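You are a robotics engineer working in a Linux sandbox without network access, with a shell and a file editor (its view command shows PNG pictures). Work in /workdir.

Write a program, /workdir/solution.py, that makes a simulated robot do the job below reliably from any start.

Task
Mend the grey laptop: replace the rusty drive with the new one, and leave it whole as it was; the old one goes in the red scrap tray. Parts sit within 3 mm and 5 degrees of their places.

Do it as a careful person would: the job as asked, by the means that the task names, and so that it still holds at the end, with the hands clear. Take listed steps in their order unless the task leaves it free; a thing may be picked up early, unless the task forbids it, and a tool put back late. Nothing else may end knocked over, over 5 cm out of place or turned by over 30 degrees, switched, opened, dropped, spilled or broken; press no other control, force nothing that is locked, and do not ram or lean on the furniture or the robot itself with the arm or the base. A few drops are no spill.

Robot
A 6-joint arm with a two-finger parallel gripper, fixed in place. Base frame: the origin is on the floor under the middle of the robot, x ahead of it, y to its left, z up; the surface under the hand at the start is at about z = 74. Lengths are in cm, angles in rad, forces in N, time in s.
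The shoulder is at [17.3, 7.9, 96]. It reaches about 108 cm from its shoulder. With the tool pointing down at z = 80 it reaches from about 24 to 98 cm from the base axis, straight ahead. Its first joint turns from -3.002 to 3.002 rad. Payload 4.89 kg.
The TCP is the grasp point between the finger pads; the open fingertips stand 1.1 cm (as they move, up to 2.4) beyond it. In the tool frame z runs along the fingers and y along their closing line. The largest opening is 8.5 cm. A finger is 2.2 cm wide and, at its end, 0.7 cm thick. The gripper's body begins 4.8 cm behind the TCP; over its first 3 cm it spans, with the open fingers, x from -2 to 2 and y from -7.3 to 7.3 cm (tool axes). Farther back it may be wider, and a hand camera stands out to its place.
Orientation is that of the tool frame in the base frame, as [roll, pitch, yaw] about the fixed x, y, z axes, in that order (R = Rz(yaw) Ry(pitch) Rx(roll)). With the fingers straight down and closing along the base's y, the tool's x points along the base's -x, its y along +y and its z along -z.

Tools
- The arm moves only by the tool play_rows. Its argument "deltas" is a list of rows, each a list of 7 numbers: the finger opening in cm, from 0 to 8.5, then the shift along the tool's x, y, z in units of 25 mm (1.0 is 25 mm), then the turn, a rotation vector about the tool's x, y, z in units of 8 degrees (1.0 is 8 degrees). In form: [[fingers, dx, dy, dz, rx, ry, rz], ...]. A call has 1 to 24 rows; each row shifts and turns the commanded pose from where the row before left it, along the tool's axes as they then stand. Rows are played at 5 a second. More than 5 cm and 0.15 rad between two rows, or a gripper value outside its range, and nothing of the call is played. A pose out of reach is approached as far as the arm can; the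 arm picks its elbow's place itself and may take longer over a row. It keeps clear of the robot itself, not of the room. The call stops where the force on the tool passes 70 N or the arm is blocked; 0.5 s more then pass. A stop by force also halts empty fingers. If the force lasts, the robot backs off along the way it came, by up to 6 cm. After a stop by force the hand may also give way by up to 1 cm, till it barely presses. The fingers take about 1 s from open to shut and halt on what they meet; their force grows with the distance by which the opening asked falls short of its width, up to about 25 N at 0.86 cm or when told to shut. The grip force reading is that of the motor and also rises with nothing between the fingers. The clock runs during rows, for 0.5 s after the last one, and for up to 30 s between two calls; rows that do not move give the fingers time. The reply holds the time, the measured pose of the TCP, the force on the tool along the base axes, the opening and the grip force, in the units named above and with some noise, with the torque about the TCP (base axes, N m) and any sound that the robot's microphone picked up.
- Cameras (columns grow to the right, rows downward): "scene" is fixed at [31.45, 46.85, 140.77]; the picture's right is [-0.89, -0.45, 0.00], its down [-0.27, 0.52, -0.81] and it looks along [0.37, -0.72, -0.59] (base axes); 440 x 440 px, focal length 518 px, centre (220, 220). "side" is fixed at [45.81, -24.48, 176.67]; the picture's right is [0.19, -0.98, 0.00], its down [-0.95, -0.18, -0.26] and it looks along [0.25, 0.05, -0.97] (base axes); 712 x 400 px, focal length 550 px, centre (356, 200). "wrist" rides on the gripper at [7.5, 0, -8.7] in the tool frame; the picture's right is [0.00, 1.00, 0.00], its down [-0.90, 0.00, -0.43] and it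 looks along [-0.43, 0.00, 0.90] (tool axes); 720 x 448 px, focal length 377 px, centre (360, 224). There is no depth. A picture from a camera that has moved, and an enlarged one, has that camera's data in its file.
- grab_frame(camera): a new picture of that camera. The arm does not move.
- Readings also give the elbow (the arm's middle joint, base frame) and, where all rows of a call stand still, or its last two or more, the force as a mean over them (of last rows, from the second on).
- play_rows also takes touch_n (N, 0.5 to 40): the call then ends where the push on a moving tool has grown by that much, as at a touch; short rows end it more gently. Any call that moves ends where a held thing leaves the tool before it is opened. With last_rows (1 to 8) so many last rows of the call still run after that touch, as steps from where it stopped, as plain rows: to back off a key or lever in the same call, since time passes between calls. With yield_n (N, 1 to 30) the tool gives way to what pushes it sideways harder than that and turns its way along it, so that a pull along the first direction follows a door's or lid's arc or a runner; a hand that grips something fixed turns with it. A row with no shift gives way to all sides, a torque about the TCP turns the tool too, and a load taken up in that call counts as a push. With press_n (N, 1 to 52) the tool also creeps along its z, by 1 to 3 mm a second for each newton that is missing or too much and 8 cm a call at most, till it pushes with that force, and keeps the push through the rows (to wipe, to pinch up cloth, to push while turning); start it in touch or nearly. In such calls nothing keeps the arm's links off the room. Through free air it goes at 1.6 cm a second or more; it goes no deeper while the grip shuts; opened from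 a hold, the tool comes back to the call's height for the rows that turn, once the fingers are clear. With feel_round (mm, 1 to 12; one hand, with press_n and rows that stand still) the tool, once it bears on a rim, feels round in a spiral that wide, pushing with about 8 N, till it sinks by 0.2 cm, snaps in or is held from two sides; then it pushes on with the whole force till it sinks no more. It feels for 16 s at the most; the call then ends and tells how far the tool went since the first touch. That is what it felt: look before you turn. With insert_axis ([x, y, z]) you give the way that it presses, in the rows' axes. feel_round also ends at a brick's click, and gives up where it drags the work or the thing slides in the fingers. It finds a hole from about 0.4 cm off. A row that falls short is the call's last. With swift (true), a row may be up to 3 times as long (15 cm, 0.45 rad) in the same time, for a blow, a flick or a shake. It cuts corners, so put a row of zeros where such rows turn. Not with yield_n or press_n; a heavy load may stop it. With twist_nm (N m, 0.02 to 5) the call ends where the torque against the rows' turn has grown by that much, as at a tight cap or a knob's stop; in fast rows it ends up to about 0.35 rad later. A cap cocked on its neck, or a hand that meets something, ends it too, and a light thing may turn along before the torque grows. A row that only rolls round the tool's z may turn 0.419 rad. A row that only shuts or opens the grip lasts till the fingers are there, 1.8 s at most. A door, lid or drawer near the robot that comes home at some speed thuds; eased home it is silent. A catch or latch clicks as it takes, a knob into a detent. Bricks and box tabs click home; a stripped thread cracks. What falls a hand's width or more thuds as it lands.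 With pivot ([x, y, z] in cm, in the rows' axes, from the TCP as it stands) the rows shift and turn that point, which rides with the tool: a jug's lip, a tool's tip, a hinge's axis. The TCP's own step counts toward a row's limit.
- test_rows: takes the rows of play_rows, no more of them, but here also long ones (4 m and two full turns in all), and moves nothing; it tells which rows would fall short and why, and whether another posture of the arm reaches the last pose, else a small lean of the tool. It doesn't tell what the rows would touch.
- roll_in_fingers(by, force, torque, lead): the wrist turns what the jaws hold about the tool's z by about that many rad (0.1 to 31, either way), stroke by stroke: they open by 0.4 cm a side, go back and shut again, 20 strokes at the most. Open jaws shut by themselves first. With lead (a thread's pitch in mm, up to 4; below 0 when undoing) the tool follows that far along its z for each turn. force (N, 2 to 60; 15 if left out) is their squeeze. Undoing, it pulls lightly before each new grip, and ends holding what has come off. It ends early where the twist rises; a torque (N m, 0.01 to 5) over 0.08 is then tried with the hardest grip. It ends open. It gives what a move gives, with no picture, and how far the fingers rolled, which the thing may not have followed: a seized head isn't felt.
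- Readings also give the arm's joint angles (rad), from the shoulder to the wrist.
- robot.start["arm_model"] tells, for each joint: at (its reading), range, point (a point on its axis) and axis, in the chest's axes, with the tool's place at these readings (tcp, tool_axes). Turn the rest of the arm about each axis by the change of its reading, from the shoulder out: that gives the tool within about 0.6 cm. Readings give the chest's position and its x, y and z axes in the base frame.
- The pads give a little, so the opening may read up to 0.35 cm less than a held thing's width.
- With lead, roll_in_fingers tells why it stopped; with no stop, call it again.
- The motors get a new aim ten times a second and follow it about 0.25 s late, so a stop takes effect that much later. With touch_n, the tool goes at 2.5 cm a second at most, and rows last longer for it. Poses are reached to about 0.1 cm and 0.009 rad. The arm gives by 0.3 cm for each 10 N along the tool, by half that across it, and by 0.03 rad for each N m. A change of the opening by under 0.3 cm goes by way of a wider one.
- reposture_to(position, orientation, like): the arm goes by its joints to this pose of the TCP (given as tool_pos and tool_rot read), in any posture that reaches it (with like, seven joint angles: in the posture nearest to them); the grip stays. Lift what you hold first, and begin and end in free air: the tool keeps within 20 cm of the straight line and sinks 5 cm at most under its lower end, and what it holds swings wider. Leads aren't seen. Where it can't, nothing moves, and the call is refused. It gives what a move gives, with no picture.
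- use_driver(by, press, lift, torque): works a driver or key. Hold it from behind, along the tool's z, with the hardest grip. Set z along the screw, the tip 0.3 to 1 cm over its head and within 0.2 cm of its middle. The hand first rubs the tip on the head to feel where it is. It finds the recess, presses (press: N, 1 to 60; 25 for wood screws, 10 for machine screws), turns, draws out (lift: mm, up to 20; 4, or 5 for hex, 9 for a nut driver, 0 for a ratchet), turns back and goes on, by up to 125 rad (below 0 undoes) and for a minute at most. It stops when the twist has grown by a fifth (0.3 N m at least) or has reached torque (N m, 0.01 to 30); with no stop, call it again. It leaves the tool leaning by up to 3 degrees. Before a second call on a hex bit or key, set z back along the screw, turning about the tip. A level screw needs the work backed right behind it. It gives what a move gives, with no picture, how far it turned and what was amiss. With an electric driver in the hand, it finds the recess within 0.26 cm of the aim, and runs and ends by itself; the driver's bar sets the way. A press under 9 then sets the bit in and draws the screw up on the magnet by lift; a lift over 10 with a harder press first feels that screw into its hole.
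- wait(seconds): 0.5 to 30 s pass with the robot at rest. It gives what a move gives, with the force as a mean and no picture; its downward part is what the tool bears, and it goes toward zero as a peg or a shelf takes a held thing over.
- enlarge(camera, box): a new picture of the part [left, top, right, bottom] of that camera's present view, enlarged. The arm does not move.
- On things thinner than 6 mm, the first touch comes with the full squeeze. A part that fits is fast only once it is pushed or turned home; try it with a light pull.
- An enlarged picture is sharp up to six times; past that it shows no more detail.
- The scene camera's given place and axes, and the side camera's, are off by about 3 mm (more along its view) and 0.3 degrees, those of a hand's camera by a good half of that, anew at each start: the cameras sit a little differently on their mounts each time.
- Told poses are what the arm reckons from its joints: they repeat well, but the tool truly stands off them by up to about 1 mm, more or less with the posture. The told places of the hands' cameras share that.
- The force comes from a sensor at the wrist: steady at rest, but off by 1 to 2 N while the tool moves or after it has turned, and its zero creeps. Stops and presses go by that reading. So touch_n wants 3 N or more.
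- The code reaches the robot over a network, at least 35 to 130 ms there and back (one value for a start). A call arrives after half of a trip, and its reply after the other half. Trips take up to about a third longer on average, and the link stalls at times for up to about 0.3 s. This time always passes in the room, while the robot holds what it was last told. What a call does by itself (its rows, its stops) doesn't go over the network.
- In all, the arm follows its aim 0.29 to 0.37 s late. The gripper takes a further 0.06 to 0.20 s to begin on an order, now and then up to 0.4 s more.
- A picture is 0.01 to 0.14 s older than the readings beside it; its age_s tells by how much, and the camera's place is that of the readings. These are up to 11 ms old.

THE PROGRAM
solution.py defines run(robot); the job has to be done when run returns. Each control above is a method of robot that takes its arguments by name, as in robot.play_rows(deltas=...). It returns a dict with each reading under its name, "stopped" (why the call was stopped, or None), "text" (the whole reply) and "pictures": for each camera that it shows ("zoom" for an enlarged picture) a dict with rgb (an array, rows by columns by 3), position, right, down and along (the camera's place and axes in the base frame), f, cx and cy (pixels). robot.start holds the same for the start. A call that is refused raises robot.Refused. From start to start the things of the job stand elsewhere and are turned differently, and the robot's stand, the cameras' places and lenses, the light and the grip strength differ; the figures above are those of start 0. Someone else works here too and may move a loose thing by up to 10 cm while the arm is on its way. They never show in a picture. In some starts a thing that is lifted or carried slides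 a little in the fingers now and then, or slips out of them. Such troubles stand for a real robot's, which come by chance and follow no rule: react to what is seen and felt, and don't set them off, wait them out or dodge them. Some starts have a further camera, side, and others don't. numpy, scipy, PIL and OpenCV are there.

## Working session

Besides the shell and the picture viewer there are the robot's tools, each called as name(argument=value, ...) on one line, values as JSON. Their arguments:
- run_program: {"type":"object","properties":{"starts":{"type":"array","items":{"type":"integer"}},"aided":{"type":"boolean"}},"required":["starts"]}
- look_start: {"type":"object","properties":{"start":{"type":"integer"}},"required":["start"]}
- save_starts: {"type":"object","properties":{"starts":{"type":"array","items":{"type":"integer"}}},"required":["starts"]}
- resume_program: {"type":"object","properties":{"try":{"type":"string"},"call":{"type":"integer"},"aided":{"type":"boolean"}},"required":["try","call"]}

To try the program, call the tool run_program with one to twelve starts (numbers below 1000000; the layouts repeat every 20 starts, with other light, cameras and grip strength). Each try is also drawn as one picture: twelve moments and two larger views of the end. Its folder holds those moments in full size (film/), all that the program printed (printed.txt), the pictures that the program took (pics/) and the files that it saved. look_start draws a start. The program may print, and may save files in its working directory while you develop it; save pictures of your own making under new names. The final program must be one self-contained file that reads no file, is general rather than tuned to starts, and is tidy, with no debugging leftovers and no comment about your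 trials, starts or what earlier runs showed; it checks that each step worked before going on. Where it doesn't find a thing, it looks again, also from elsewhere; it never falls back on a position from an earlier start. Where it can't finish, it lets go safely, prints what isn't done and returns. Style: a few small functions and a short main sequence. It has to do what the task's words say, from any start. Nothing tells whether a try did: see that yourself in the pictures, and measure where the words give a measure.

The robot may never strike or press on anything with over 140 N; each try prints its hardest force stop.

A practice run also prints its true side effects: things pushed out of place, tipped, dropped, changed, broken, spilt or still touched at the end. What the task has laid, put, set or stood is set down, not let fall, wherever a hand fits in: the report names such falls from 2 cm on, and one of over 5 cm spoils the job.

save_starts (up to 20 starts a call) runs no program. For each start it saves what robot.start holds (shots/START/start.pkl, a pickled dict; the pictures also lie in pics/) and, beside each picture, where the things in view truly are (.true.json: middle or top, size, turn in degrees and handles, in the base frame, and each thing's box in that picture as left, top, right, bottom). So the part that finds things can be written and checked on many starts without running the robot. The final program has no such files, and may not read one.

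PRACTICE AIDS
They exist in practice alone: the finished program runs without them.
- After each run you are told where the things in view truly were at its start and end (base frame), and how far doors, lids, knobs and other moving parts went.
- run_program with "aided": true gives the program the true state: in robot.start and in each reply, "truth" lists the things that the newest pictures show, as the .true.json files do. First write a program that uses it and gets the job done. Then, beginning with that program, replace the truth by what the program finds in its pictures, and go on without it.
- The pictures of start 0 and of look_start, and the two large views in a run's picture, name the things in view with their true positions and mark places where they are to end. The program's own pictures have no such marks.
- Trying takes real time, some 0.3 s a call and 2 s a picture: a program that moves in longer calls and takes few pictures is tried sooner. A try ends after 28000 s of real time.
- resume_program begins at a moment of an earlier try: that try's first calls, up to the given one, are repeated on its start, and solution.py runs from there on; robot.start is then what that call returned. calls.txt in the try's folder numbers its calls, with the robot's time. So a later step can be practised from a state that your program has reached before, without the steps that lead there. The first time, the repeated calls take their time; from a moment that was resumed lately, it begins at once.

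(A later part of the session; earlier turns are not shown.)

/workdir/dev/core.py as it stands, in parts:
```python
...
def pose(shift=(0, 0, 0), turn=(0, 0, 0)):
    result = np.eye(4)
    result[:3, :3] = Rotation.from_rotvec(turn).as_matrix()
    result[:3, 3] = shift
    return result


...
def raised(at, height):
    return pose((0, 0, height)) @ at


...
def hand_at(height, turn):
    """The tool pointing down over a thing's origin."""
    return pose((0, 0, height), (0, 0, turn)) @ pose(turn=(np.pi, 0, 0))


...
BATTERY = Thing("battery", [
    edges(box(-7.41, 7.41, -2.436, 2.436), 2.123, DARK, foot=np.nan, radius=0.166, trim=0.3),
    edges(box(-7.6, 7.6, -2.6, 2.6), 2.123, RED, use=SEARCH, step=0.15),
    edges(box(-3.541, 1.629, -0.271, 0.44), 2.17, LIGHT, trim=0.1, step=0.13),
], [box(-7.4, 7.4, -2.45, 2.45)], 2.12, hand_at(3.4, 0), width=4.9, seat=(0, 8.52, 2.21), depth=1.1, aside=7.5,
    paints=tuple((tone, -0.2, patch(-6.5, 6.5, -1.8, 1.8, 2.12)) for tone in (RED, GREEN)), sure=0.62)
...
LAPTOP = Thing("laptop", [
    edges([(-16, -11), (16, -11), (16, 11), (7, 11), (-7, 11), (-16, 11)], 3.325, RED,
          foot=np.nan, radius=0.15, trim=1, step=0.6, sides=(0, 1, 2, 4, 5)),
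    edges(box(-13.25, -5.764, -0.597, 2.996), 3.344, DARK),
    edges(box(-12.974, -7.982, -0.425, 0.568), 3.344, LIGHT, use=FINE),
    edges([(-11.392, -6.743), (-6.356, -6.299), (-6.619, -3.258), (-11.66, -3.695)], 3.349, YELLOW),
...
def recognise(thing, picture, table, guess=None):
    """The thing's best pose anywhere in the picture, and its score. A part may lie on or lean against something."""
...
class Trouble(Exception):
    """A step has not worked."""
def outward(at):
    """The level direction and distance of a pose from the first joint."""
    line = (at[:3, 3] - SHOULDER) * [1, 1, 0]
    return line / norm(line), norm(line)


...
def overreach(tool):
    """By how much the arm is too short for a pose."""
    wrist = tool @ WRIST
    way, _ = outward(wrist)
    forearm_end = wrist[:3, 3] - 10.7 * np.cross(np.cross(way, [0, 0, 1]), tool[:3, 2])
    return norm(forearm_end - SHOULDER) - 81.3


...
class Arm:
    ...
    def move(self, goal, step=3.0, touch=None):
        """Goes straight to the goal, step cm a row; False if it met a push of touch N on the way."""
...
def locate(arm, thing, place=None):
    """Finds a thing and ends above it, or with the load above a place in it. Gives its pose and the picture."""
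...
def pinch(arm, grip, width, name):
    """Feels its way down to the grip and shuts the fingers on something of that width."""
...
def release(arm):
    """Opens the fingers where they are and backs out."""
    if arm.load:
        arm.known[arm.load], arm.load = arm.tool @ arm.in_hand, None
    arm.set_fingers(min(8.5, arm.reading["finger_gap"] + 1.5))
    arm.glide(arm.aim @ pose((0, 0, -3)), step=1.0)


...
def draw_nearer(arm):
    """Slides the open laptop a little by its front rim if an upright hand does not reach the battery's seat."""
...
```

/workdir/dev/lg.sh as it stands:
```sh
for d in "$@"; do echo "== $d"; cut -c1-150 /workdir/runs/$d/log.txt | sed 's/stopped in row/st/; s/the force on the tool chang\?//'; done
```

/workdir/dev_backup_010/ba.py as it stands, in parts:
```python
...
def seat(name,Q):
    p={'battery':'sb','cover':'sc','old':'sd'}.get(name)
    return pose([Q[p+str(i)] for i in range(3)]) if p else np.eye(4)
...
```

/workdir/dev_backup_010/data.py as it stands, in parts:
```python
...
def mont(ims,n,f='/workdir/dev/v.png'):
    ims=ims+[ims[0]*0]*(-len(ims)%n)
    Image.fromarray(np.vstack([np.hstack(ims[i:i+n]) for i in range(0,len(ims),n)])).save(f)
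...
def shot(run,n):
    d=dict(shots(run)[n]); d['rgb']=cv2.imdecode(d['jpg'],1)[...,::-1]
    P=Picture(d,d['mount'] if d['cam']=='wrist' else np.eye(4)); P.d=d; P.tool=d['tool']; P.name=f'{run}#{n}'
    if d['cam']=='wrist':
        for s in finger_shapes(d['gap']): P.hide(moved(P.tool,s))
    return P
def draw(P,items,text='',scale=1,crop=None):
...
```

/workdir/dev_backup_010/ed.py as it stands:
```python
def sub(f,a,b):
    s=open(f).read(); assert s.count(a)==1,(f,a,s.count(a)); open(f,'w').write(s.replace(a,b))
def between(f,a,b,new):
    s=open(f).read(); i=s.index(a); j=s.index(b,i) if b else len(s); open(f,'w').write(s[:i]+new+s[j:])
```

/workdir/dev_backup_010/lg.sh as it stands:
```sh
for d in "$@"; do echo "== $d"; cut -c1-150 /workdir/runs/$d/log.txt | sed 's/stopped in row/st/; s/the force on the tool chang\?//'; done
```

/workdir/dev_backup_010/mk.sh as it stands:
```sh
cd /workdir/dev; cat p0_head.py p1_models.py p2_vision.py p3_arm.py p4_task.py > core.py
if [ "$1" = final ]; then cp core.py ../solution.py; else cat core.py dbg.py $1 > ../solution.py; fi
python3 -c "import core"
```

run_program(starts=[0,1,4,5,6,7,9,10,12,13,14,15], aided=true)

```text
start 0: the program ran to its end; ended at 85 s after 50 calls; force stops 0; side effects: gl laptop is still touched; picture: runs/013_start0/film.png
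truly, at the start (base frame, cm): grey laptop middle [63.4, -21.8, 76.1], turned -99.0 degrees; new drive middle [82.0, -41.7, 74.9], turned -90.0 degrees; grey bay cover middle [60.8, -27.0, 77.6], turned -99.0 degrees; slim battery middle [71.7, -23.1, 77.3], turned -99.0 degrees; rusty drive middle [56.8, -29.7, 76.1], turned -99.0 degrees; scrap top [72.3, 6.0, 74.4], turned -90.0 degrees; small memory module middle [64.2, -22.2, 75.6], turned -99.0 degrees; small memory module middle [67.6, -22.7, 75.6], turned -99.0 degrees
truly, at the end (base frame, cm): grey laptop middle [63.4, -21.8, 76.1], turned -99.0 degrees; new drive middle [82.0, -41.7, 74.9], turned -90.0 degrees; grey bay cover middle [60.8, -27.0, 77.6], turned -99.0 degrees; slim battery middle [49.3, -17.4, 75.1], turned -105.0 degrees; rusty drive middle [56.8, -29.7, 76.1], turned -99.0 degrees; scrap top [72.3, 6.0, 74.4], turned -90.0 degrees; small memory module middle [64.2, -22.2, 75.6], turned -99.0 degrees; small memory module middle [67.6, -22.7, 75.6], turned -99.0 degrees; red scrap tray middle [72.3, 6.0, 75.1], turned -90.0 degrees
dropped 0 battery (0, -11.2) -0.75
Trying again, as the fingers met something on the way to the battery.
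Trying again, as the fingers met something on the way to the battery.
FAILED the fingers met something on the way to the battery

start 1: the program ran to its end; ended at 69 s after 39 calls; force stops 0; side effects: none; picture: runs/013_start1/film.png
truly, at the start (base frame, cm): grey laptop middle [62.9, -22.1, 76.1], turned -93.0 degrees; new drive middle [58.2, -51.1, 74.9], turned 121.0 degrees; grey bay cover middle [60.8, -27.6, 77.6], turned -93.0 degrees; slim battery middle [71.3, -22.5, 77.3], turned -93.0 degrees; rusty drive middle [57.1, -30.7, 76.1], turned -93.0 degrees; scrap top [62.3, 11.0, 74.4], turned -90.0 degrees; red scrap tray middle [62.3, 11.0, 75.1], turned -90.0 degrees
truly, at the end (base frame, cm): grey laptop middle [62.9, -22.1, 76.1], turned -93.0 degrees; new drive middle [58.2, -51.1, 74.9], turned 121.0 degrees; grey bay cover middle [60.8, -27.6, 77.6], turned -93.0 degrees; slim battery middle [42.7, -1.0, 75.1], turned -156.0 degrees; rusty drive middle [57.1, -30.7, 76.1], turned -93.0 degrees; scrap top [62.3, 11.0, 74.4], turned -90.0 degrees; red scrap tray middle [62.3, 11.0, 75.1], turned -90.0 degrees; small memory module middle [67.1, -22.6, 75.6], turned -93.0 degrees
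dropped 1 battery (0, -12) -0.75
recovered

start 4: the program ran to its end; ended at 72 s after 39 calls; force stops 0; side effects: none; picture: runs/013_start4/film.png
truly, at the start (base frame, cm): grey laptop middle [58.4, -22.3, 76.1], turned -99.0 degrees; new drive middle [74.8, -53.2, 74.9], turned 62.0 degrees; grey bay cover middle [55.8, -27.5, 77.6], turned -99.0 degrees; slim battery middle [66.7, -23.6, 77.3], turned -99.0 degrees; rusty drive middle [51.8, -30.2, 76.1], turned -99.0 degrees; scrap top [67.3, 6.0, 74.4], turned -90.0 degrees; small memory module middle [62.6, -23.2, 75.6], turned -99.0 degrees
truly, at the end (base frame, cm): grey laptop middle [58.4, -22.3, 76.1], turned -99.0 degrees; new drive middle [74.8, -53.2, 74.9], turned 62.0 degrees; grey bay cover middle [55.8, -27.5, 77.6], turned -99.0 degrees; slim battery middle [47.2, 2.8, 75.1], turned -162.0 degrees; scrap top [67.3, 6.0, 74.4], turned -90.0 degrees; red scrap tray middle [67.3, 6.0, 75.1], turned -90.0 degrees; small memory module middle [62.6, -23.2, 75.6], turned -99.0 degrees
dropped 4 battery (0, -13) -0.75
recovered

start 5: the program ran to its end; ended at 68 s after 39 calls; force stops 0; side effects: none; picture: runs/013_start5/film.png
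truly, at the start (base frame, cm): grey laptop middle [65.5, -12.0, 76.1], turned -92.0 degrees; new drive middle [53.9, -38.1, 74.9], turned 102.0 degrees; grey bay cover middle [63.4, -17.5, 77.6], turned -92.0 degrees; slim battery middle [73.9, -12.4, 77.3], turned -92.0 degrees; rusty drive middle [59.8, -20.6, 76.1], turned -92.0 degrees; scrap top [67.3, 16.0, 74.4], turned -90.0 degrees; small memory module middle [69.7, -12.5, 75.6], turned -92.0 degrees
truly, at the end (base frame, cm): grey laptop middle [65.5, -12.0, 76.1], turned -92.0 degrees; new drive middle [53.9, -38.1, 74.9], turned 102.0 degrees; grey bay cover middle [63.4, -17.5, 77.6], turned -92.0 degrees; slim battery middle [47.0, 9.8, 75.1], turned -155.0 degrees; rusty drive middle [59.8, -20.6, 76.1], turned -92.0 degrees; scrap top [67.3, 16.0, 74.4], turned -90.0 degrees; red scrap tray middle [67.3, 16.0, 75.1], turned -90.0 degrees
dropped 5 battery (0, -14) -0.75
recovered

start 6: the program ran to its end; ended at 70 s after 39 calls; force stops 0; side effects: none; picture: runs/013_start6/film.png
truly, at the start (base frame, cm): grey laptop middle [66.1, -31.9, 76.1], turned -109.0 degrees; new drive middle [88.1, -31.7, 74.9], turned -92.0 degrees; grey bay cover middle [62.6, -36.5, 77.6], turned -109.0 degrees; slim battery middle [74.0, -34.6, 77.3], turned -109.0 degrees; rusty drive middle [58.2, -38.5, 76.1], turned -109.0 degrees; scrap top [77.3, 1.0, 74.4], turned -90.0 degrees; small memory module middle [70.0, -33.5, 75.6], turned -109.0 degrees
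truly, at the end (base frame, cm): grey laptop middle [66.1, -31.9, 76.1], turned -109.0 degrees; new drive middle [88.1, -31.7, 74.9], turned -92.0 degrees; grey bay cover middle [62.6, -36.5, 77.6], turned -109.0 degrees; slim battery middle [57.4, -5.6, 75.1], turned -172.0 degrees; rusty drive middle [58.2, -38.5, 76.1], turned -109.0 degrees; scrap top [77.3, 1.0, 74.4], turned -90.0 degrees; red scrap tray middle [77.3, 1.0, 75.1], turned -90.0 degrees; small memory module middle [70.0, -33.5, 75.6], turned -109.0 degrees
dropped 6 battery (-4, -15.2) -0.85
recovered

start 7: the program crashed; ended at 33 s after 18 calls; force stops 0; side effects: none; picture: runs/013_start7/film.png
truly, at the start (base frame, cm): grey laptop middle [64.5, -8.4, 76.1], turned -88.0 degrees; new drive middle [61.9, -33.6, 74.9], turned 143.0 degrees; grey bay cover middle [62.9, -13.9, 77.6], turned -88.0 degrees; slim battery middle [72.9, -8.0, 77.3], turned -88.0 degrees; rusty drive middle [59.5, -17.4, 76.1], turned -88.0 degrees; scrap top [62.3, 21.0, 74.4], turned -90.0 degrees; small memory module middle [68.8, -8.4, 75.6], turned -88.0 degrees
truly, at the end (base frame, cm): grey laptop middle [64.5, -8.4, 76.1], turned -88.0 degrees; new drive middle [61.9, -33.6, 74.9], turned 143.0 degrees; grey bay cover middle [62.9, -13.9, 77.6], turned -88.0 degrees; slim battery middle [68.1, -8.1, 78.4], turned -93.0 degrees; rusty drive middle [59.5, -17.4, 76.1], turned -88.0 degrees; scrap top [62.3, 21.0, 74.4], turned -90.0 degrees; small memory module middle [68.8, -8.4, 75.6], turned -88.0 degrees; red scrap tray middle [62.3, 21.0, 75.1], turned -90.0 degrees; leaflet middle [96.4, 1.8, 87.3], turned -94.0 degrees
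Traceback (most recent call last):
  File "solution.py", line 847, in run
    try: _run(robot)
         ~~~~^^^^^^^
  File "solution.py", line 860, in _run
    travel(arm, carrying(arm, arm.known[LAPTOP] @ pose((*xy, 0), (0, 0, turn))))
    ~~~~~~^^^^^^^^^^^^^^^^^^^^^^^^^^^^^^^^^^^^^^^^^^^^^^^^^^^^^^^^^^^^^^^^^^^^^^
  File "solution.py", line 513, in travel
    arm.glide(goal, step=2.5 if arm.load else 4.0)
    ~~~~~~~~~^^^^^^^^^^^^^^^^^^^^^^^^^^^^^^^^^^^^^
  File "solution.py", line 469, in glide
    self.move(goal, step)
    ~~~~~~~~~^^^^^^^^^^^^
  File "solution.py", line 460, in move
    self.play(rows[i:i + 24], **({"touch_n": touch} if touch else {}))
    ~~~~~~~~~^^^^^^^^^^^^^^^^^^^^^^^^^^^^^^^^^^^^^^^^^^^^^^^^^^^^^^^^^
  File "solution.py", line 452, in play
    raise Trouble(f"the {part.name} slipped out of the fingers")
<run_path>.Trouble: the battery slipped out of the fingers

start 9: the program ran to its end; ended at 72 s after 39 calls; force stops 0; side effects: none; picture: runs/013_start9/film.png
truly, at the start (base frame, cm): grey laptop middle [70.8, -12.2, 76.1], turned -106.0 degrees; new drive middle [64.0, -40.0, 74.9], turned -171.0 degrees; grey bay cover middle [67.5, -17.0, 77.6], turned -106.0 degrees; slim battery middle [78.8, -14.6, 77.3], turned -106.0 degrees; rusty drive middle [63.2, -19.1, 76.1], turned -106.0 degrees; scrap top [72.3, 16.0, 74.4], turned -90.0 degrees; red scrap tray middle [72.3, 16.0, 75.1], turned -90.0 degrees
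truly, at the end (base frame, cm): grey laptop middle [70.8, -12.2, 76.1], turned -106.0 degrees; new drive middle [64.0, -40.0, 74.9], turned -171.0 degrees; grey bay cover middle [67.5, -17.0, 77.6], turned -106.0 degrees; slim battery middle [52.3, 8.9, 75.1], turned -169.0 degrees; rusty drive middle [63.2, -19.1, 76.1], turned -106.0 degrees; scrap top [72.3, 16.0, 74.4], turned -90.0 degrees; red scrap tray middle [72.3, 16.0, 75.1], turned -90.0 degrees; small memory module middle [74.8, -13.7, 75.6], turned -106.0 degrees
dropped 9 battery (0, -11.7) -1.05
recovered

start 10: the program ran to its end; ended at 96 s after 51 calls; force stops 0; side effects: none; picture: runs/013_start10/film.png
truly, at the start (base frame, cm): grey laptop middle [76.8, -10.2, 76.1], turned -96.0 degrees; new drive middle [70.7, -41.8, 74.9], turned -90.0 degrees; grey bay cover middle [74.3, -15.5, 77.6], turned -96.0 degrees; slim battery middle [85.1, -11.2, 77.3], turned -96.0 degrees; rusty drive middle [70.4, -18.4, 76.1], turned -96.0 degrees; scrap top [77.3, 21.0, 74.4], turned -90.0 degrees
truly, at the end (base frame, cm): grey laptop middle [76.8, -10.2, 76.1], turned -96.0 degrees; new drive middle [70.7, -41.8, 74.9], turned -90.0 degrees; grey bay cover middle [74.3, -15.5, 77.6], turned -96.0 degrees; slim battery middle [57.4, 11.6, 75.1], turned -160.0 degrees; rusty drive middle [70.4, -18.4, 76.1], turned -96.0 degrees; scrap top [77.3, 21.0, 74.4], turned -90.0 degrees; red scrap tray middle [77.3, 21.0, 75.1], turned -90.0 degrees; small memory module middle [80.9, -11.0, 75.6], turned -96.0 degrees
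Trying again, as the battery slipped out of the fingers.
dropped 10 battery (0, -13.5) -1.15
recovered

start 12: the program ran to its end; ended at 69 s after 39 calls; force stops 0; side effects: none; picture: runs/013_start12/film.png
truly, at the start (base frame, cm): grey laptop middle [80.8, -11.7, 76.1], turned -86.0 degrees; new drive middle [69.2, -41.4, 74.9], turned 117.0 degrees; grey bay cover middle [79.4, -17.3, 77.6], turned -86.0 degrees; slim battery middle [89.2, -11.1, 77.3], turned -86.0 degrees; rusty drive middle [76.1, -20.8, 76.1], turned -86.0 degrees; scrap top [77.3, 16.0, 74.4], turned -90.0 degrees; red scrap tray middle [77.3, 16.0, 75.1], turned -90.0 degrees; small memory module middle [85.1, -11.6, 75.6], turned -86.0 degrees
truly, at the end (base frame, cm): grey laptop middle [80.8, -11.7, 76.1], turned -86.0 degrees; new drive middle [69.2, -41.4, 74.9], turned 117.0 degrees; grey bay cover middle [79.4, -17.3, 77.6], turned -86.0 degrees; slim battery middle [57.4, -26.9, 75.1], turned -149.0 degrees; rusty drive middle [76.1, -20.8, 76.1], turned -86.0 degrees; scrap top [77.3, 16.0, 74.4], turned -90.0 degrees
dropped 12 battery (0, -16) -1.25
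recovered

start 13: the program ran to its end; ended at 74 s after 41 calls; force stops 0; side effects: none; picture: runs/013_start13/film.png
truly, at the start (base frame, cm): grey laptop middle [71.2, -23.2, 76.1], turned -101.0 degrees; new drive middle [69.3, -53.7, 74.9], turned 145.0 degrees; grey bay cover middle [68.4, -28.3, 77.6], turned -101.0 degrees; slim battery middle [79.4, -24.7, 77.3], turned -101.0 degrees; rusty drive middle [64.3, -30.8, 76.1], turned -101.0 degrees; scrap top [72.3, 6.0, 74.4], turned -90.0 degrees; small memory module middle [75.3, -24.2, 75.6], turned -101.0 degrees; red scrap tray middle [72.3, 6.0, 75.1], turned -90.0 degrees
truly, at the end (base frame, cm): grey laptop middle [71.2, -23.2, 76.1], turned -101.0 degrees; new drive middle [69.3, -53.7, 74.9], turned 145.0 degrees; grey bay cover middle [68.4, -28.3, 77.6], turned -101.0 degrees; slim battery middle [52.7, 0.7, 75.1], turned -164.0 degrees; rusty drive middle [64.3, -30.8, 76.1], turned -101.0 degrees; scrap top [72.3, 6.0, 74.4], turned -90.0 degrees; red scrap tray middle [72.3, 6.0, 75.1], turned -90.0 degrees; small memory module middle [75.3, -24.2, 75.6], turned -101.0 degrees
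dropped 13 battery (16.5, -5) -0.7
recovered

start 14: the program ran to its end; ended at 78 s after 42 calls; force stops 0; side effects: none; picture: runs/013_start14/film.png
truly, at the start (base frame, cm): grey laptop middle [72.1, -18.1, 76.1], turned -99.0 degrees; new drive middle [69.6, -43.6, 74.9], turned 154.0 degrees; grey bay cover middle [69.4, -23.3, 77.6], turned -99.0 degrees; slim battery middle [80.4, -19.4, 77.3], turned -99.0 degrees; rusty drive middle [65.4, -26.0, 76.1], turned -99.0 degrees; scrap top [77.3, 11.0, 74.4], turned -90.0 degrees; red scrap tray middle [77.3, 11.0, 75.1], turned -90.0 degrees
truly, at the end (base frame, cm): grey laptop middle [72.1, -18.1, 76.1], turned -99.0 degrees; new drive middle [69.6, -43.6, 74.9], turned 154.0 degrees; grey bay cover middle [69.4, -23.3, 77.6], turned -99.0 degrees; slim battery middle [58.7, -57.2, 75.1], turned -162.0 degrees; rusty drive middle [65.4, -26.0, 76.1], turned -99.0 degrees; scrap top [77.3, 11.0, 74.4], turned -90.0 degrees; small memory module middle [76.2, -19.0, 75.6], turned -99.0 degrees
dropped 14 battery (-17, -9) -0.75
recovered

start 15: the program ran to its end; ended at 77 s after 39 calls; force stops 0; side effects: none; picture: runs/013_start15/film.png
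truly, at the start (base frame, cm): grey laptop middle [66.9, -26.7, 76.1], turned -91.0 degrees; new drive middle [69.4, -56.6, 74.9], turned 147.0 degrees; grey bay cover middle [65.0, -32.2, 77.6], turned -91.0 degrees; slim battery middle [75.3, -26.9, 77.3], turned -91.0 degrees; rusty drive middle [61.4, -35.4, 76.1], turned -91.0 degrees; scrap top [67.3, 6.0, 74.4], turned -90.0 degrees
truly, at the end (base frame, cm): grey laptop middle [66.9, -26.7, 76.1], turned -91.0 degrees; new drive middle [69.4, -56.6, 74.9], turned 147.0 degrees; grey bay cover middle [65.0, -32.2, 77.6], turned -91.0 degrees; slim battery middle [47.5, -6.0, 75.1], turned -154.0 degrees; rusty drive middle [61.4, -35.4, 76.1], turned -91.0 degrees; scrap top [67.3, 6.0, 74.4], turned -90.0 degrees; red scrap tray middle [67.3, 6.0, 75.1], turned -90.0 degrees; small memory module middle [71.2, -27.1, 75.6], turned -91.0 degrees
dropped 15 battery (18.5, -7) -0.8
recovered
```

```bash
cd /workdir/dev && for s in 0; do bash lg.sh 013_start$s | sed -n 8,30p; done; grep -h "see battery" /workdir/runs/013*/log.txt | awk '{print $NF}' | tr '\n' ' '; cat > t7.py <<'EOF'
from data import *
ims=[]
for s in (0,1,4,5,6,14):
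    r=f'013_start{s}'; L=open(f'/workdir/runs/{r}/log.txt').read(); n=int(re.search(r'#(\d+) t\d+ dropped',L)[1])
    P=shot(r,n); at,sc=recognise(BATTERY,P,74)
    ims.append(draw(P,[(BATTERY,at)] if at is not None else [],'%.2f'%sc))
mont(ims,2)
EOF
python3 t7.py
```

```text
   #11 t18 see battery 0.88 [ 71.67 -23.18  76.17] h-98.9 t0.3
   #15 t28 [71.74, -23.15, 81.09] F [0.4, -0.5, -2.1] gap 4.88 None pop 
   #17 t30 held battery   0.3  -0.8  -0.3  10.0  -2.3  -0.3 0.59
!! #21 t36 dropped 0 battery (0, -11.2) -0.75
#21 t36 take_off battery
   free [52.8  3.  74. ] h-161.9 t0.0
#24 t39 pick battery
   #26 t42 see battery 0.77 [ 49.26 -17.52  74.01] h-104.7 t1.4
   #28 t47 see battery 0.84 [ 49.24 -17.51  74.01] h-104.7 t1.1
   #30 t52 [49.19, -17.52, 78.98] F [-1.8, -0.3, 0.7] gap 6.95 st 10:   
!! #30 t52 Trying again, as the fingers met something on the way to the battery.
#30 t52 free_hand
#32 t55 take_off battery
   free [52.8   3.35 74.  ] h-161.9 t0.0
#36 t60 pick battery
   #38 t64 see battery 0.83 [ 49.23 -17.49  74.  ] h-104.7 t0.5
   #40 t68 [49.29, -17.45, 78.97] F [-0.8, 1.0, 1.6] gap 6.95 st 10:   
!! #40 t68 Trying again, as the fingers met something on the way to the battery.
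#40 t68 free_hand
#42 t71 take_off battery
   free [52.8   2.65 74.  ] h-161.9 t0.0
#46 t76 pick battery
   #48 t80 see battery 0.83 [ 49.24 -17.5   74.02] h-104.6 t1.0
t0.3 t1.4 t1.1 t0.5 t1.0 t0.5 t26.2 t0.1 t20.6 t19.2 t0.2 t15.1 t0.2 t25.1 t25.6 t0.1 t10.5 t10.7 t0.1 t21.2 t0.1 t24.2 t0.3 t21.1 t0.2 t18.4 t0.2 t0.4 t24.5 
```

View /workdir/dev/v.png

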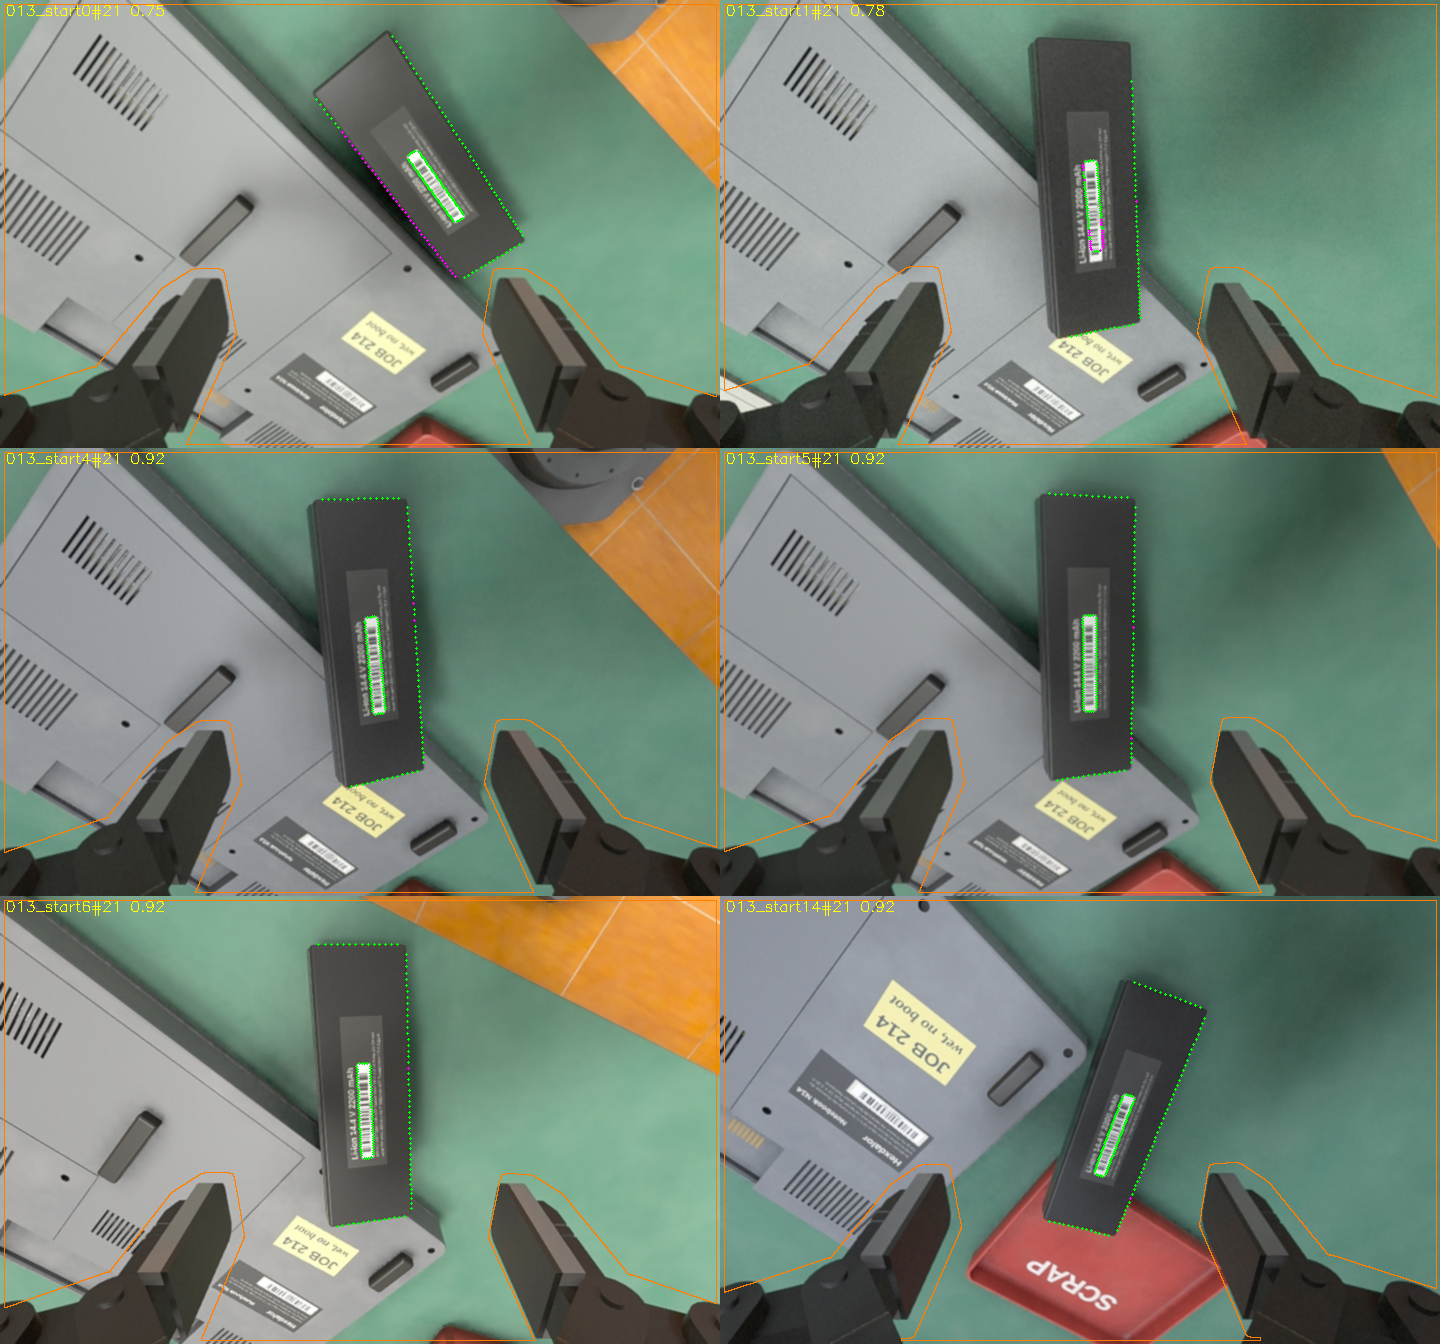

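```bash
cd /workdir/dev && cat > e13.py <<'EOF'
from ed import *
between('p4_task.py','def draw_nearer','def scrap','''def draw_nearer(arm):
    """Slides the open laptop a little by its front rim if an upright hand does not reach the battery's seat."""
    for _ in range(3):
        laptop, _ = locate(arm, LAPTOP)
        short = overreach(raised(laptop @ pose(BATTERY.seat) @ BATTERY.grip, 3))
        if short < 0:
            return
        pinch(arm, laptop @ pose((0, -10.33, 0)) @ hand_at(4.7, 0), 1.35, "laptop's rim")
        arm.move(pose(-min(short + 1, 4) * outward(laptop)[0]) @ arm.aim, step=0.3)
        release(arm)
    raise Trouble("the laptop stays out of reach")


''')
EOF
python3 e13.py && bash mk.sh && awk 'length>120{print FILENAME": "FNR": "length}' core.py
```

```text
core.py: 227: 121
```

run_program(starts=[100,101,102,103,104,105,106,107,108,109,110,111])

```text
start 100: the program ran to its end; ended at 276 s after 168 calls; force stops 0; side effects: none; picture: runs/014_start100/film.png
truly, at the start (base frame, cm): grey laptop middle [63.4, -21.9, 76.1], turned -99.0 degrees; new drive middle [82.0, -41.8, 74.9], turned -90.0 degrees; grey bay cover middle [60.7, -27.0, 77.6], turned -99.0 degrees; slim battery middle [71.7, -23.2, 77.3], turned -99.0 degrees; rusty drive middle [56.8, -29.7, 76.1], turned -99.0 degrees; scrap top [72.3, 6.0, 74.4], turned -90.0 degrees; red scrap tray middle [72.3, 6.0, 75.1], turned -90.0 degrees
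truly, at the end (base frame, cm): grey laptop middle [63.4, -21.8, 76.1], turned -99.0 degrees; new drive middle [56.7, -29.7, 76.1], turned -99.0 degrees; grey bay cover middle [60.7, -27.0, 77.6], turned -99.0 degrees; slim battery middle [71.7, -23.2, 77.3], turned -99.0 degrees; rusty drive middle [72.5, 5.9, 75.3], turned -90.0 degrees; scrap top [72.3, 6.0, 74.4], turned -90.0 degrees; small memory module middle [67.5, -22.8, 75.6], turned -99.0 degrees; small memory module middle [64.1, -22.2, 75.6], turned -99.0 degrees; leaflet middle [103.1, -28.0, 87.3], turned -78.0 degrees; red scrap tray middle [72.3, 6.0, 75.1], turned -90.0 degrees
The laptop is mended and the rusty drive is in the scrap tray.

start 101: the program ran to its end; ended at 284 s after 157 calls; force stops 0; side effects: none; picture: runs/014_start101/film.png
truly, at the start (base frame, cm): grey laptop middle [62.9, -22.1, 76.1], turned -93.0 degrees; new drive middle [58.2, -51.1, 74.9], turned 122.0 degrees; grey bay cover middle [60.8, -27.5, 77.6], turned -93.0 degrees; slim battery middle [71.3, -22.5, 77.3], turned -93.0 degrees; rusty drive middle [57.2, -30.7, 76.1], turned -93.0 degrees; scrap top [62.3, 11.0, 74.4], turned -90.0 degrees
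truly, at the end (base frame, cm): grey laptop middle [62.9, -22.1, 76.1], turned -93.0 degrees; new drive middle [57.1, -30.6, 76.1], turned -92.0 degrees; grey bay cover middle [60.8, -27.5, 77.6], turned -93.0 degrees; slim battery middle [71.3, -22.5, 77.3], turned -93.0 degrees; rusty drive middle [62.4, 10.9, 75.3], turned -90.0 degrees; scrap top [62.3, 11.0, 74.4], turned -90.0 degrees; small memory module middle [67.1, -22.5, 75.6], turned -93.0 degrees; small memory module middle [63.7, -22.4, 75.6], turned -93.0 degrees; leaflet middle [93.1, -14.2, 87.3], turned -93.0 degrees; red scrap tray middle [62.3, 11.0, 75.1], turned -90.0 degrees
The laptop is mended and the rusty drive is in the scrap tray.

start 102: the program ran to its end; ended at 327 s after 189 calls; force stops 0; side effects: none; picture: runs/014_start102/film.png
truly, at the start (base frame, cm): grey laptop middle [63.1, -16.1, 76.1], turned -93.0 degrees; new drive middle [58.6, -43.0, 74.9], turned -71.0 degrees; grey bay cover middle [61.0, -21.5, 77.6], turned -93.0 degrees; slim battery middle [71.5, -16.5, 77.3], turned -93.0 degrees; rusty drive middle [57.3, -24.6, 76.1], turned -93.0 degrees; scrap top [72.3, 16.0, 74.4], turned -90.0 degrees; small memory module middle [67.3, -16.5, 75.6], turned -93.0 degrees
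truly, at the end (base frame, cm): grey laptop middle [63.1, -16.0, 76.1], turned -93.0 degrees; new drive middle [57.2, -24.5, 76.1], turned -93.0 degrees; grey bay cover middle [60.9, -21.4, 77.6], turned -93.0 degrees; slim battery middle [71.5, -16.5, 77.3], turned -93.0 degrees; rusty drive middle [72.4, 16.0, 75.3], turned -90.0 degrees; scrap top [72.3, 16.0, 74.4], turned -90.0 degrees; small memory module middle [67.3, -16.5, 75.6], turned -93.0 degrees; small memory module middle [63.8, -16.3, 75.6], turned -93.0 degrees; leaflet middle [102.6, -10.0, 87.3], turned -72.0 degrees; red scrap tray middle [72.3, 16.0, 75.1], turned -90.0 degrees
Trying again, as the cover slipped out of the fingers.
Trying again, as the fingers missed the cover.
Trying again, as the cover slipped out of the fingers.
The laptop is mended and the rusty drive is in the scrap tray.

start 103: the program ran to its end; ended at 403 s after 229 calls; force stops 0; side effects: none; picture: runs/014_start103/film.png
truly, at the start (base frame, cm): grey laptop middle [87.3, -24.1, 76.1], turned -102.0 degrees; new drive middle [60.0, -40.9, 74.9], turned 59.0 degrees; grey bay cover middle [84.3, -29.1, 77.6], turned -102.0 degrees; slim battery middle [95.5, -25.8, 77.3], turned -102.0 degrees; rusty drive middle [80.2, -31.6, 76.1], turned -102.0 degrees; scrap top [82.3, 6.0, 74.4], turned -90.0 degrees; red scrap tray middle [82.3, 6.0, 75.1], turned -90.0 degrees
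truly, at the end (base frame, cm): grey laptop middle [84.8, -23.5, 76.1], turned -102.0 degrees; new drive middle [77.7, -30.9, 76.1], turned -102.0 degrees; grey bay cover middle [81.9, -28.5, 77.6], turned -103.0 degrees; slim battery middle [70.3, -19.9, 75.1], turned -109.0 degrees; rusty drive middle [82.5, 6.0, 75.3], turned -90.0 degrees; scrap top [82.3, 6.0, 74.4], turned -90.0 degrees; small memory module middle [88.9, -24.6, 75.6], turned -102.0 degrees; red scrap tray middle [82.3, 6.0, 75.1], turned -90.0 degrees
Trying again, as the cover slipped out of the fingers.
Trying again, as the battery slipped out of the fingers.
Trying again, as the fingers met something on the way to the battery.
Trying again, as the fingers met something on the way to the battery.
Trying again, as the fingers met something on the way to the battery.
Trying again, as the fingers met something on the way to the battery.
Stopped, as the fingers met something on the way to the battery. Not done: fit the battery.

start 104: the program ran to its end; ended at 297 s after 171 calls; force stops 0; side effects: none; picture: runs/014_start104/film.png
truly, at the start (base frame, cm): grey laptop middle [58.4, -22.3, 76.1], turned -99.0 degrees; new drive middle [74.8, -53.2, 74.9], turned 62.0 degrees; grey bay cover middle [55.8, -27.5, 77.6], turned -99.0 degrees; slim battery middle [66.7, -23.6, 77.3], turned -99.0 degrees; rusty drive middle [51.8, -30.2, 76.1], turned -99.0 degrees; scrap top [67.3, 6.0, 74.4], turned -90.0 degrees; red scrap tray middle [67.3, 6.0, 75.1], turned -90.0 degrees; small memory module middle [62.6, -23.2, 75.6], turned -99.0 degrees
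truly, at the end (base frame, cm): grey laptop middle [58.4, -22.3, 76.1], turned -99.0 degrees; new drive middle [51.7, -30.1, 76.1], turned -99.0 degrees; grey bay cover middle [55.7, -27.4, 77.6], turned -99.0 degrees; slim battery middle [66.7, -23.6, 77.3], turned -99.0 degrees; rusty drive middle [67.5, 5.9, 75.3], turned -90.0 degrees; scrap top [67.3, 6.0, 74.4], turned -90.0 degrees; small memory module middle [62.6, -23.2, 75.6], turned -99.0 degrees; small memory module middle [59.2, -22.7, 75.6], turned -99.0 degrees; leaflet middle [95.6, -23.8, 87.3], turned -97.0 degrees; red scrap tray middle [67.3, 6.0, 75.1], turned -90.0 degrees
Trying again, as the battery slipped out of the fingers.
Trying again, as the fingers missed the battery.
The laptop is mended and the rusty drive is in the scrap tray.

start 105: the program ran to its end; ended at 260 s after 150 calls; force stops 0; side effects: none; picture: runs/014_start105/film.png
truly, at the start (base frame, cm): grey laptop middle [65.5, -12.0, 76.1], turned -92.0 degrees; new drive middle [53.9, -38.1, 74.9], turned 102.0 degrees; grey bay cover middle [63.4, -17.5, 77.6], turned -92.0 degrees; slim battery middle [73.9, -12.4, 77.3], turned -92.0 degrees; rusty drive middle [59.8, -20.6, 76.1], turned -92.0 degrees; scrap top [67.3, 16.0, 74.4], turned -90.0 degrees
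truly, at the end (base frame, cm): grey laptop middle [65.4, -12.0, 76.1], turned -92.0 degrees; new drive middle [59.7, -20.6, 76.1], turned -92.0 degrees; grey bay cover middle [63.4, -17.4, 77.6], turned -92.0 degrees; slim battery middle [73.8, -12.4, 77.3], turned -92.0 degrees; rusty drive middle [67.4, 16.1, 75.3], turned -90.0 degrees; scrap top [67.3, 16.0, 74.4], turned -90.0 degrees; small memory module middle [69.6, -12.4, 75.6], turned -92.0 degrees; small memory module middle [66.2, -12.3, 75.6], turned -92.0 degrees; leaflet middle [98.9, -16.1, 87.3], turned -70.0 degrees; red scrap tray middle [67.3, 16.0, 75.1], turned -90.0 degrees
The laptop is mended and the rusty drive is in the scrap tray.

start 106: the program ran to its end; ended at 305 s after 181 calls; force stops 0; side effects: none; picture: runs/014_start106/film.png
truly, at the start (base frame, cm): grey laptop middle [66.1, -31.9, 76.1], turned -109.0 degrees; new drive middle [88.1, -31.7, 74.9], turned -92.0 degrees; grey bay cover middle [62.6, -36.5, 77.6], turned -109.0 degrees; slim battery middle [74.0, -34.6, 77.3], turned -109.0 degrees; rusty drive middle [58.2, -38.5, 76.1], turned -109.0 degrees; scrap top [77.3, 1.0, 74.4], turned -90.0 degrees; small memory module middle [70.0, -33.5, 75.6], turned -109.0 degrees
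truly, at the end (base frame, cm): grey laptop middle [66.0, -31.8, 76.1], turned -109.0 degrees; new drive middle [58.1, -38.4, 76.1], turned -109.0 degrees; grey bay cover middle [62.5, -36.5, 77.6], turned -109.0 degrees; slim battery middle [74.0, -34.6, 77.3], turned -109.0 degrees; rusty drive middle [77.4, 1.0, 75.3], turned -90.0 degrees; scrap top [77.3, 1.0, 74.4], turned -90.0 degrees; small memory module middle [70.0, -33.4, 75.6], turned -109.0 degrees; small memory module middle [66.7, -32.3, 75.6], turned -109.0 degrees; red scrap tray middle [77.3, 1.0, 75.1], turned -90.0 degrees; leaflet middle [114.0, -21.4, 87.3], turned -95.0 degrees
The laptop is mended and the rusty drive is in the scrap tray.

start 107: the program ran to its end; ended at 313 s after 176 calls; force stops 0; side effects: none; picture: runs/014_start107/film.png
truly, at the start (base frame, cm): grey laptop middle [64.5, -8.4, 76.1], turned -88.0 degrees; new drive middle [61.9, -33.6, 74.9], turned 143.0 degrees; grey bay cover middle [62.9, -13.9, 77.6], turned -88.0 degrees; slim battery middle [72.9, -8.0, 77.3], turned -88.0 degrees; scrap top [62.3, 21.0, 74.4], turned -90.0 degrees; red scrap tray middle [62.3, 21.0, 75.1], turned -90.0 degrees; small memory module middle [68.8, -8.4, 75.6], turned -88.0 degrees
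truly, at the end (base frame, cm): grey laptop middle [64.4, -8.3, 76.1], turned -88.0 degrees; new drive middle [59.4, -17.3, 76.1], turned -88.0 degrees; grey bay cover middle [62.8, -13.9, 77.6], turned -88.0 degrees; slim battery middle [72.9, -8.0, 77.3], turned -88.0 degrees; rusty drive middle [62.4, 20.9, 75.3], turned -90.0 degrees; scrap top [62.3, 21.0, 74.4], turned -90.0 degrees; small memory module middle [68.7, -8.4, 75.6], turned -88.0 degrees; small memory module middle [65.3, -8.5, 75.6], turned -88.0 degrees; leaflet middle [96.4, 1.8, 87.3], turned -94.0 degrees; red scrap tray middle [62.3, 21.0, 75.1], turned -90.0 degrees
Trying again, as the new drive slipped out of the fingers.
Trying again, as the battery slipped out of the fingers.
The laptop is mended and the rusty drive is in the scrap tray.

start 108: the program ran to its end; ended at 343 s after 197 calls; force stops 0; side effects: none; picture: runs/014_start108/film.png
truly, at the start (base frame, cm): grey laptop middle [57.3, -19.6, 76.1], turned -112.0 degrees; new drive middle [54.0, -46.9, 74.9], turned 101.0 degrees; grey bay cover middle [53.6, -24.0, 77.6], turned -112.0 degrees; slim battery middle [65.1, -22.7, 77.3], turned -112.0 degrees; rusty drive middle [49.1, -25.7, 76.1], turned -112.0 degrees; scrap top [67.3, 11.0, 74.4], turned -90.0 degrees; small memory module middle [58.0, -20.1, 75.6], turned -112.0 degrees; small memory module middle [61.2, -21.4, 75.6], turned -112.0 degrees
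truly, at the end (base frame, cm): grey laptop middle [57.3, -19.6, 76.1], turned -112.0 degrees; new drive middle [49.0, -25.7, 76.1], turned -112.0 degrees; grey bay cover middle [53.5, -24.0, 77.6], turned -112.0 degrees; slim battery middle [65.1, -22.7, 77.3], turned -112.0 degrees; rusty drive middle [67.5, 11.1, 75.3], turned -90.0 degrees; scrap top [67.3, 11.0, 74.4], turned -90.0 degrees; small memory module middle [61.1, -21.4, 75.6], turned -112.0 degrees; small memory module middle [57.9, -20.1, 75.6], turned -112.0 degrees; red scrap tray middle [67.3, 11.0, 75.1], turned -90.0 degrees; leaflet middle [102.0, -11.2, 87.3], turned -87.0 degrees
Trying again, as the rusty drive slipped out of the fingers.
Trying again, as the new drive slipped out of the fingers.
The laptop is mended and the rusty drive is in the scrap tray.

start 109: the program ran to its end; ended at 348 s after 196 calls; force stops 0; side effects: none; picture: runs/014_start109/film.png
truly, at the start (base frame, cm): grey laptop middle [70.8, -12.2, 76.1], turned -106.0 degrees; new drive middle [64.0, -40.0, 74.9], turned -171.0 degrees; grey bay cover middle [67.5, -17.0, 77.6], turned -106.0 degrees; slim battery middle [78.8, -14.6, 77.3], turned -106.0 degrees; rusty drive middle [63.2, -19.1, 76.1], turned -106.0 degrees; scrap top [72.3, 16.0, 74.4], turned -90.0 degrees; small memory module middle [74.8, -13.7, 75.6], turned -106.0 degrees; red scrap tray middle [72.3, 16.0, 75.1], turned -90.0 degrees
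truly, at the end (base frame, cm): grey laptop middle [70.7, -12.2, 76.1], turned -106.0 degrees; new drive middle [63.1, -19.1, 76.1], turned -106.0 degrees; grey bay cover middle [67.4, -17.0, 77.6], turned -106.0 degrees; slim battery middle [78.8, -14.6, 77.3], turned -106.0 degrees; rusty drive middle [72.4, 15.7, 75.3], turned -90.0 degrees; scrap top [72.3, 16.0, 74.4], turned -90.0 degrees; small memory module middle [74.7, -13.6, 75.6], turned -106.0 degrees; small memory module middle [71.4, -12.7, 75.6], turned -106.0 degrees; leaflet middle [100.9, -14.4, 87.3], turned -94.0 degrees; red scrap tray middle [72.3, 16.0, 75.1], turned -90.0 degrees
Trying again, as the cover slipped out of the fingers.
Trying again, as the cover slipped out of the fingers.
The laptop is mended and the rusty drive is in the scrap tray.

start 110: the program ran to its end; ended at 246 s after 145 calls; force stops 0; side effects: none; picture: runs/014_start110/film.png
truly, at the start (base frame, cm): grey laptop middle [76.8, -10.2, 76.1], turned -96.0 degrees; new drive middle [70.7, -41.8, 74.9], turned -90.0 degrees; grey bay cover middle [74.3, -15.5, 77.6], turned -96.0 degrees; slim battery middle [85.1, -11.2, 77.3], turned -96.0 degrees; rusty drive middle [70.4, -18.4, 76.1], turned -96.0 degrees; scrap top [77.3, 21.0, 74.4], turned -90.0 degrees
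truly, at the end (base frame, cm): grey laptop middle [76.7, -10.2, 76.1], turned -97.0 degrees; new drive middle [70.4, -18.4, 76.1], turned -97.0 degrees; grey bay cover middle [74.3, -15.5, 77.6], turned -97.0 degrees; slim battery middle [85.1, -11.2, 77.3], turned -97.0 degrees; rusty drive middle [77.3, 21.0, 75.3], turned -90.0 degrees; scrap top [77.3, 21.0, 74.4], turned -90.0 degrees; small memory module middle [80.9, -11.0, 75.6], turned -97.0 degrees; small memory module middle [77.5, -10.6, 75.6], turned -97.0 degrees; leaflet middle [108.3, -18.3, 87.3], turned -83.0 degrees; red scrap tray middle [77.3, 21.0, 75.1], turned -90.0 degrees
The laptop is mended and the rusty drive is in the scrap tray.

start 111: the program ran to its end; ended at 258 s after 148 calls; force stops 0; side effects: none; picture: runs/014_start111/film.png
truly, at the start (base frame, cm): grey laptop middle [70.0, -12.7, 76.1], turned -79.0 degrees; new drive middle [63.6, -43.6, 74.9], turned 81.0 degrees; grey bay cover middle [69.2, -18.4, 77.6], turned -79.0 degrees; slim battery middle [78.2, -11.1, 77.3], turned -79.0 degrees; rusty drive middle [66.4, -22.3, 76.1], turned -79.0 degrees; scrap top [77.3, 16.0, 74.4], turned -90.0 degrees; small memory module middle [70.8, -12.8, 75.6], turned -79.0 degrees; small memory module middle [74.2, -12.1, 75.6], turned -79.0 degrees
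truly, at the end (base frame, cm): grey laptop middle [70.0, -12.7, 76.1], turned -79.0 degrees; new drive middle [66.3, -22.3, 76.1], turned -79.0 degrees; grey bay cover middle [69.2, -18.4, 77.6], turned -79.0 degrees; slim battery middle [78.2, -11.1, 77.3], turned -79.0 degrees; rusty drive middle [77.5, 16.0, 75.3], turned -90.0 degrees; scrap top [77.3, 16.0, 74.4], turned -90.0 degrees; small memory module middle [74.2, -12.1, 75.6], turned -79.0 degrees; small memory module middle [70.8, -12.8, 75.6], turned -79.0 degrees; leaflet middle [102.6, -19.3, 87.3], turned -109.0 degrees; red scrap tray middle [77.3, 16.0, 75.1], turned -90.0 degrees
The laptop is mended and the rusty drive is in the scrap tray.
```

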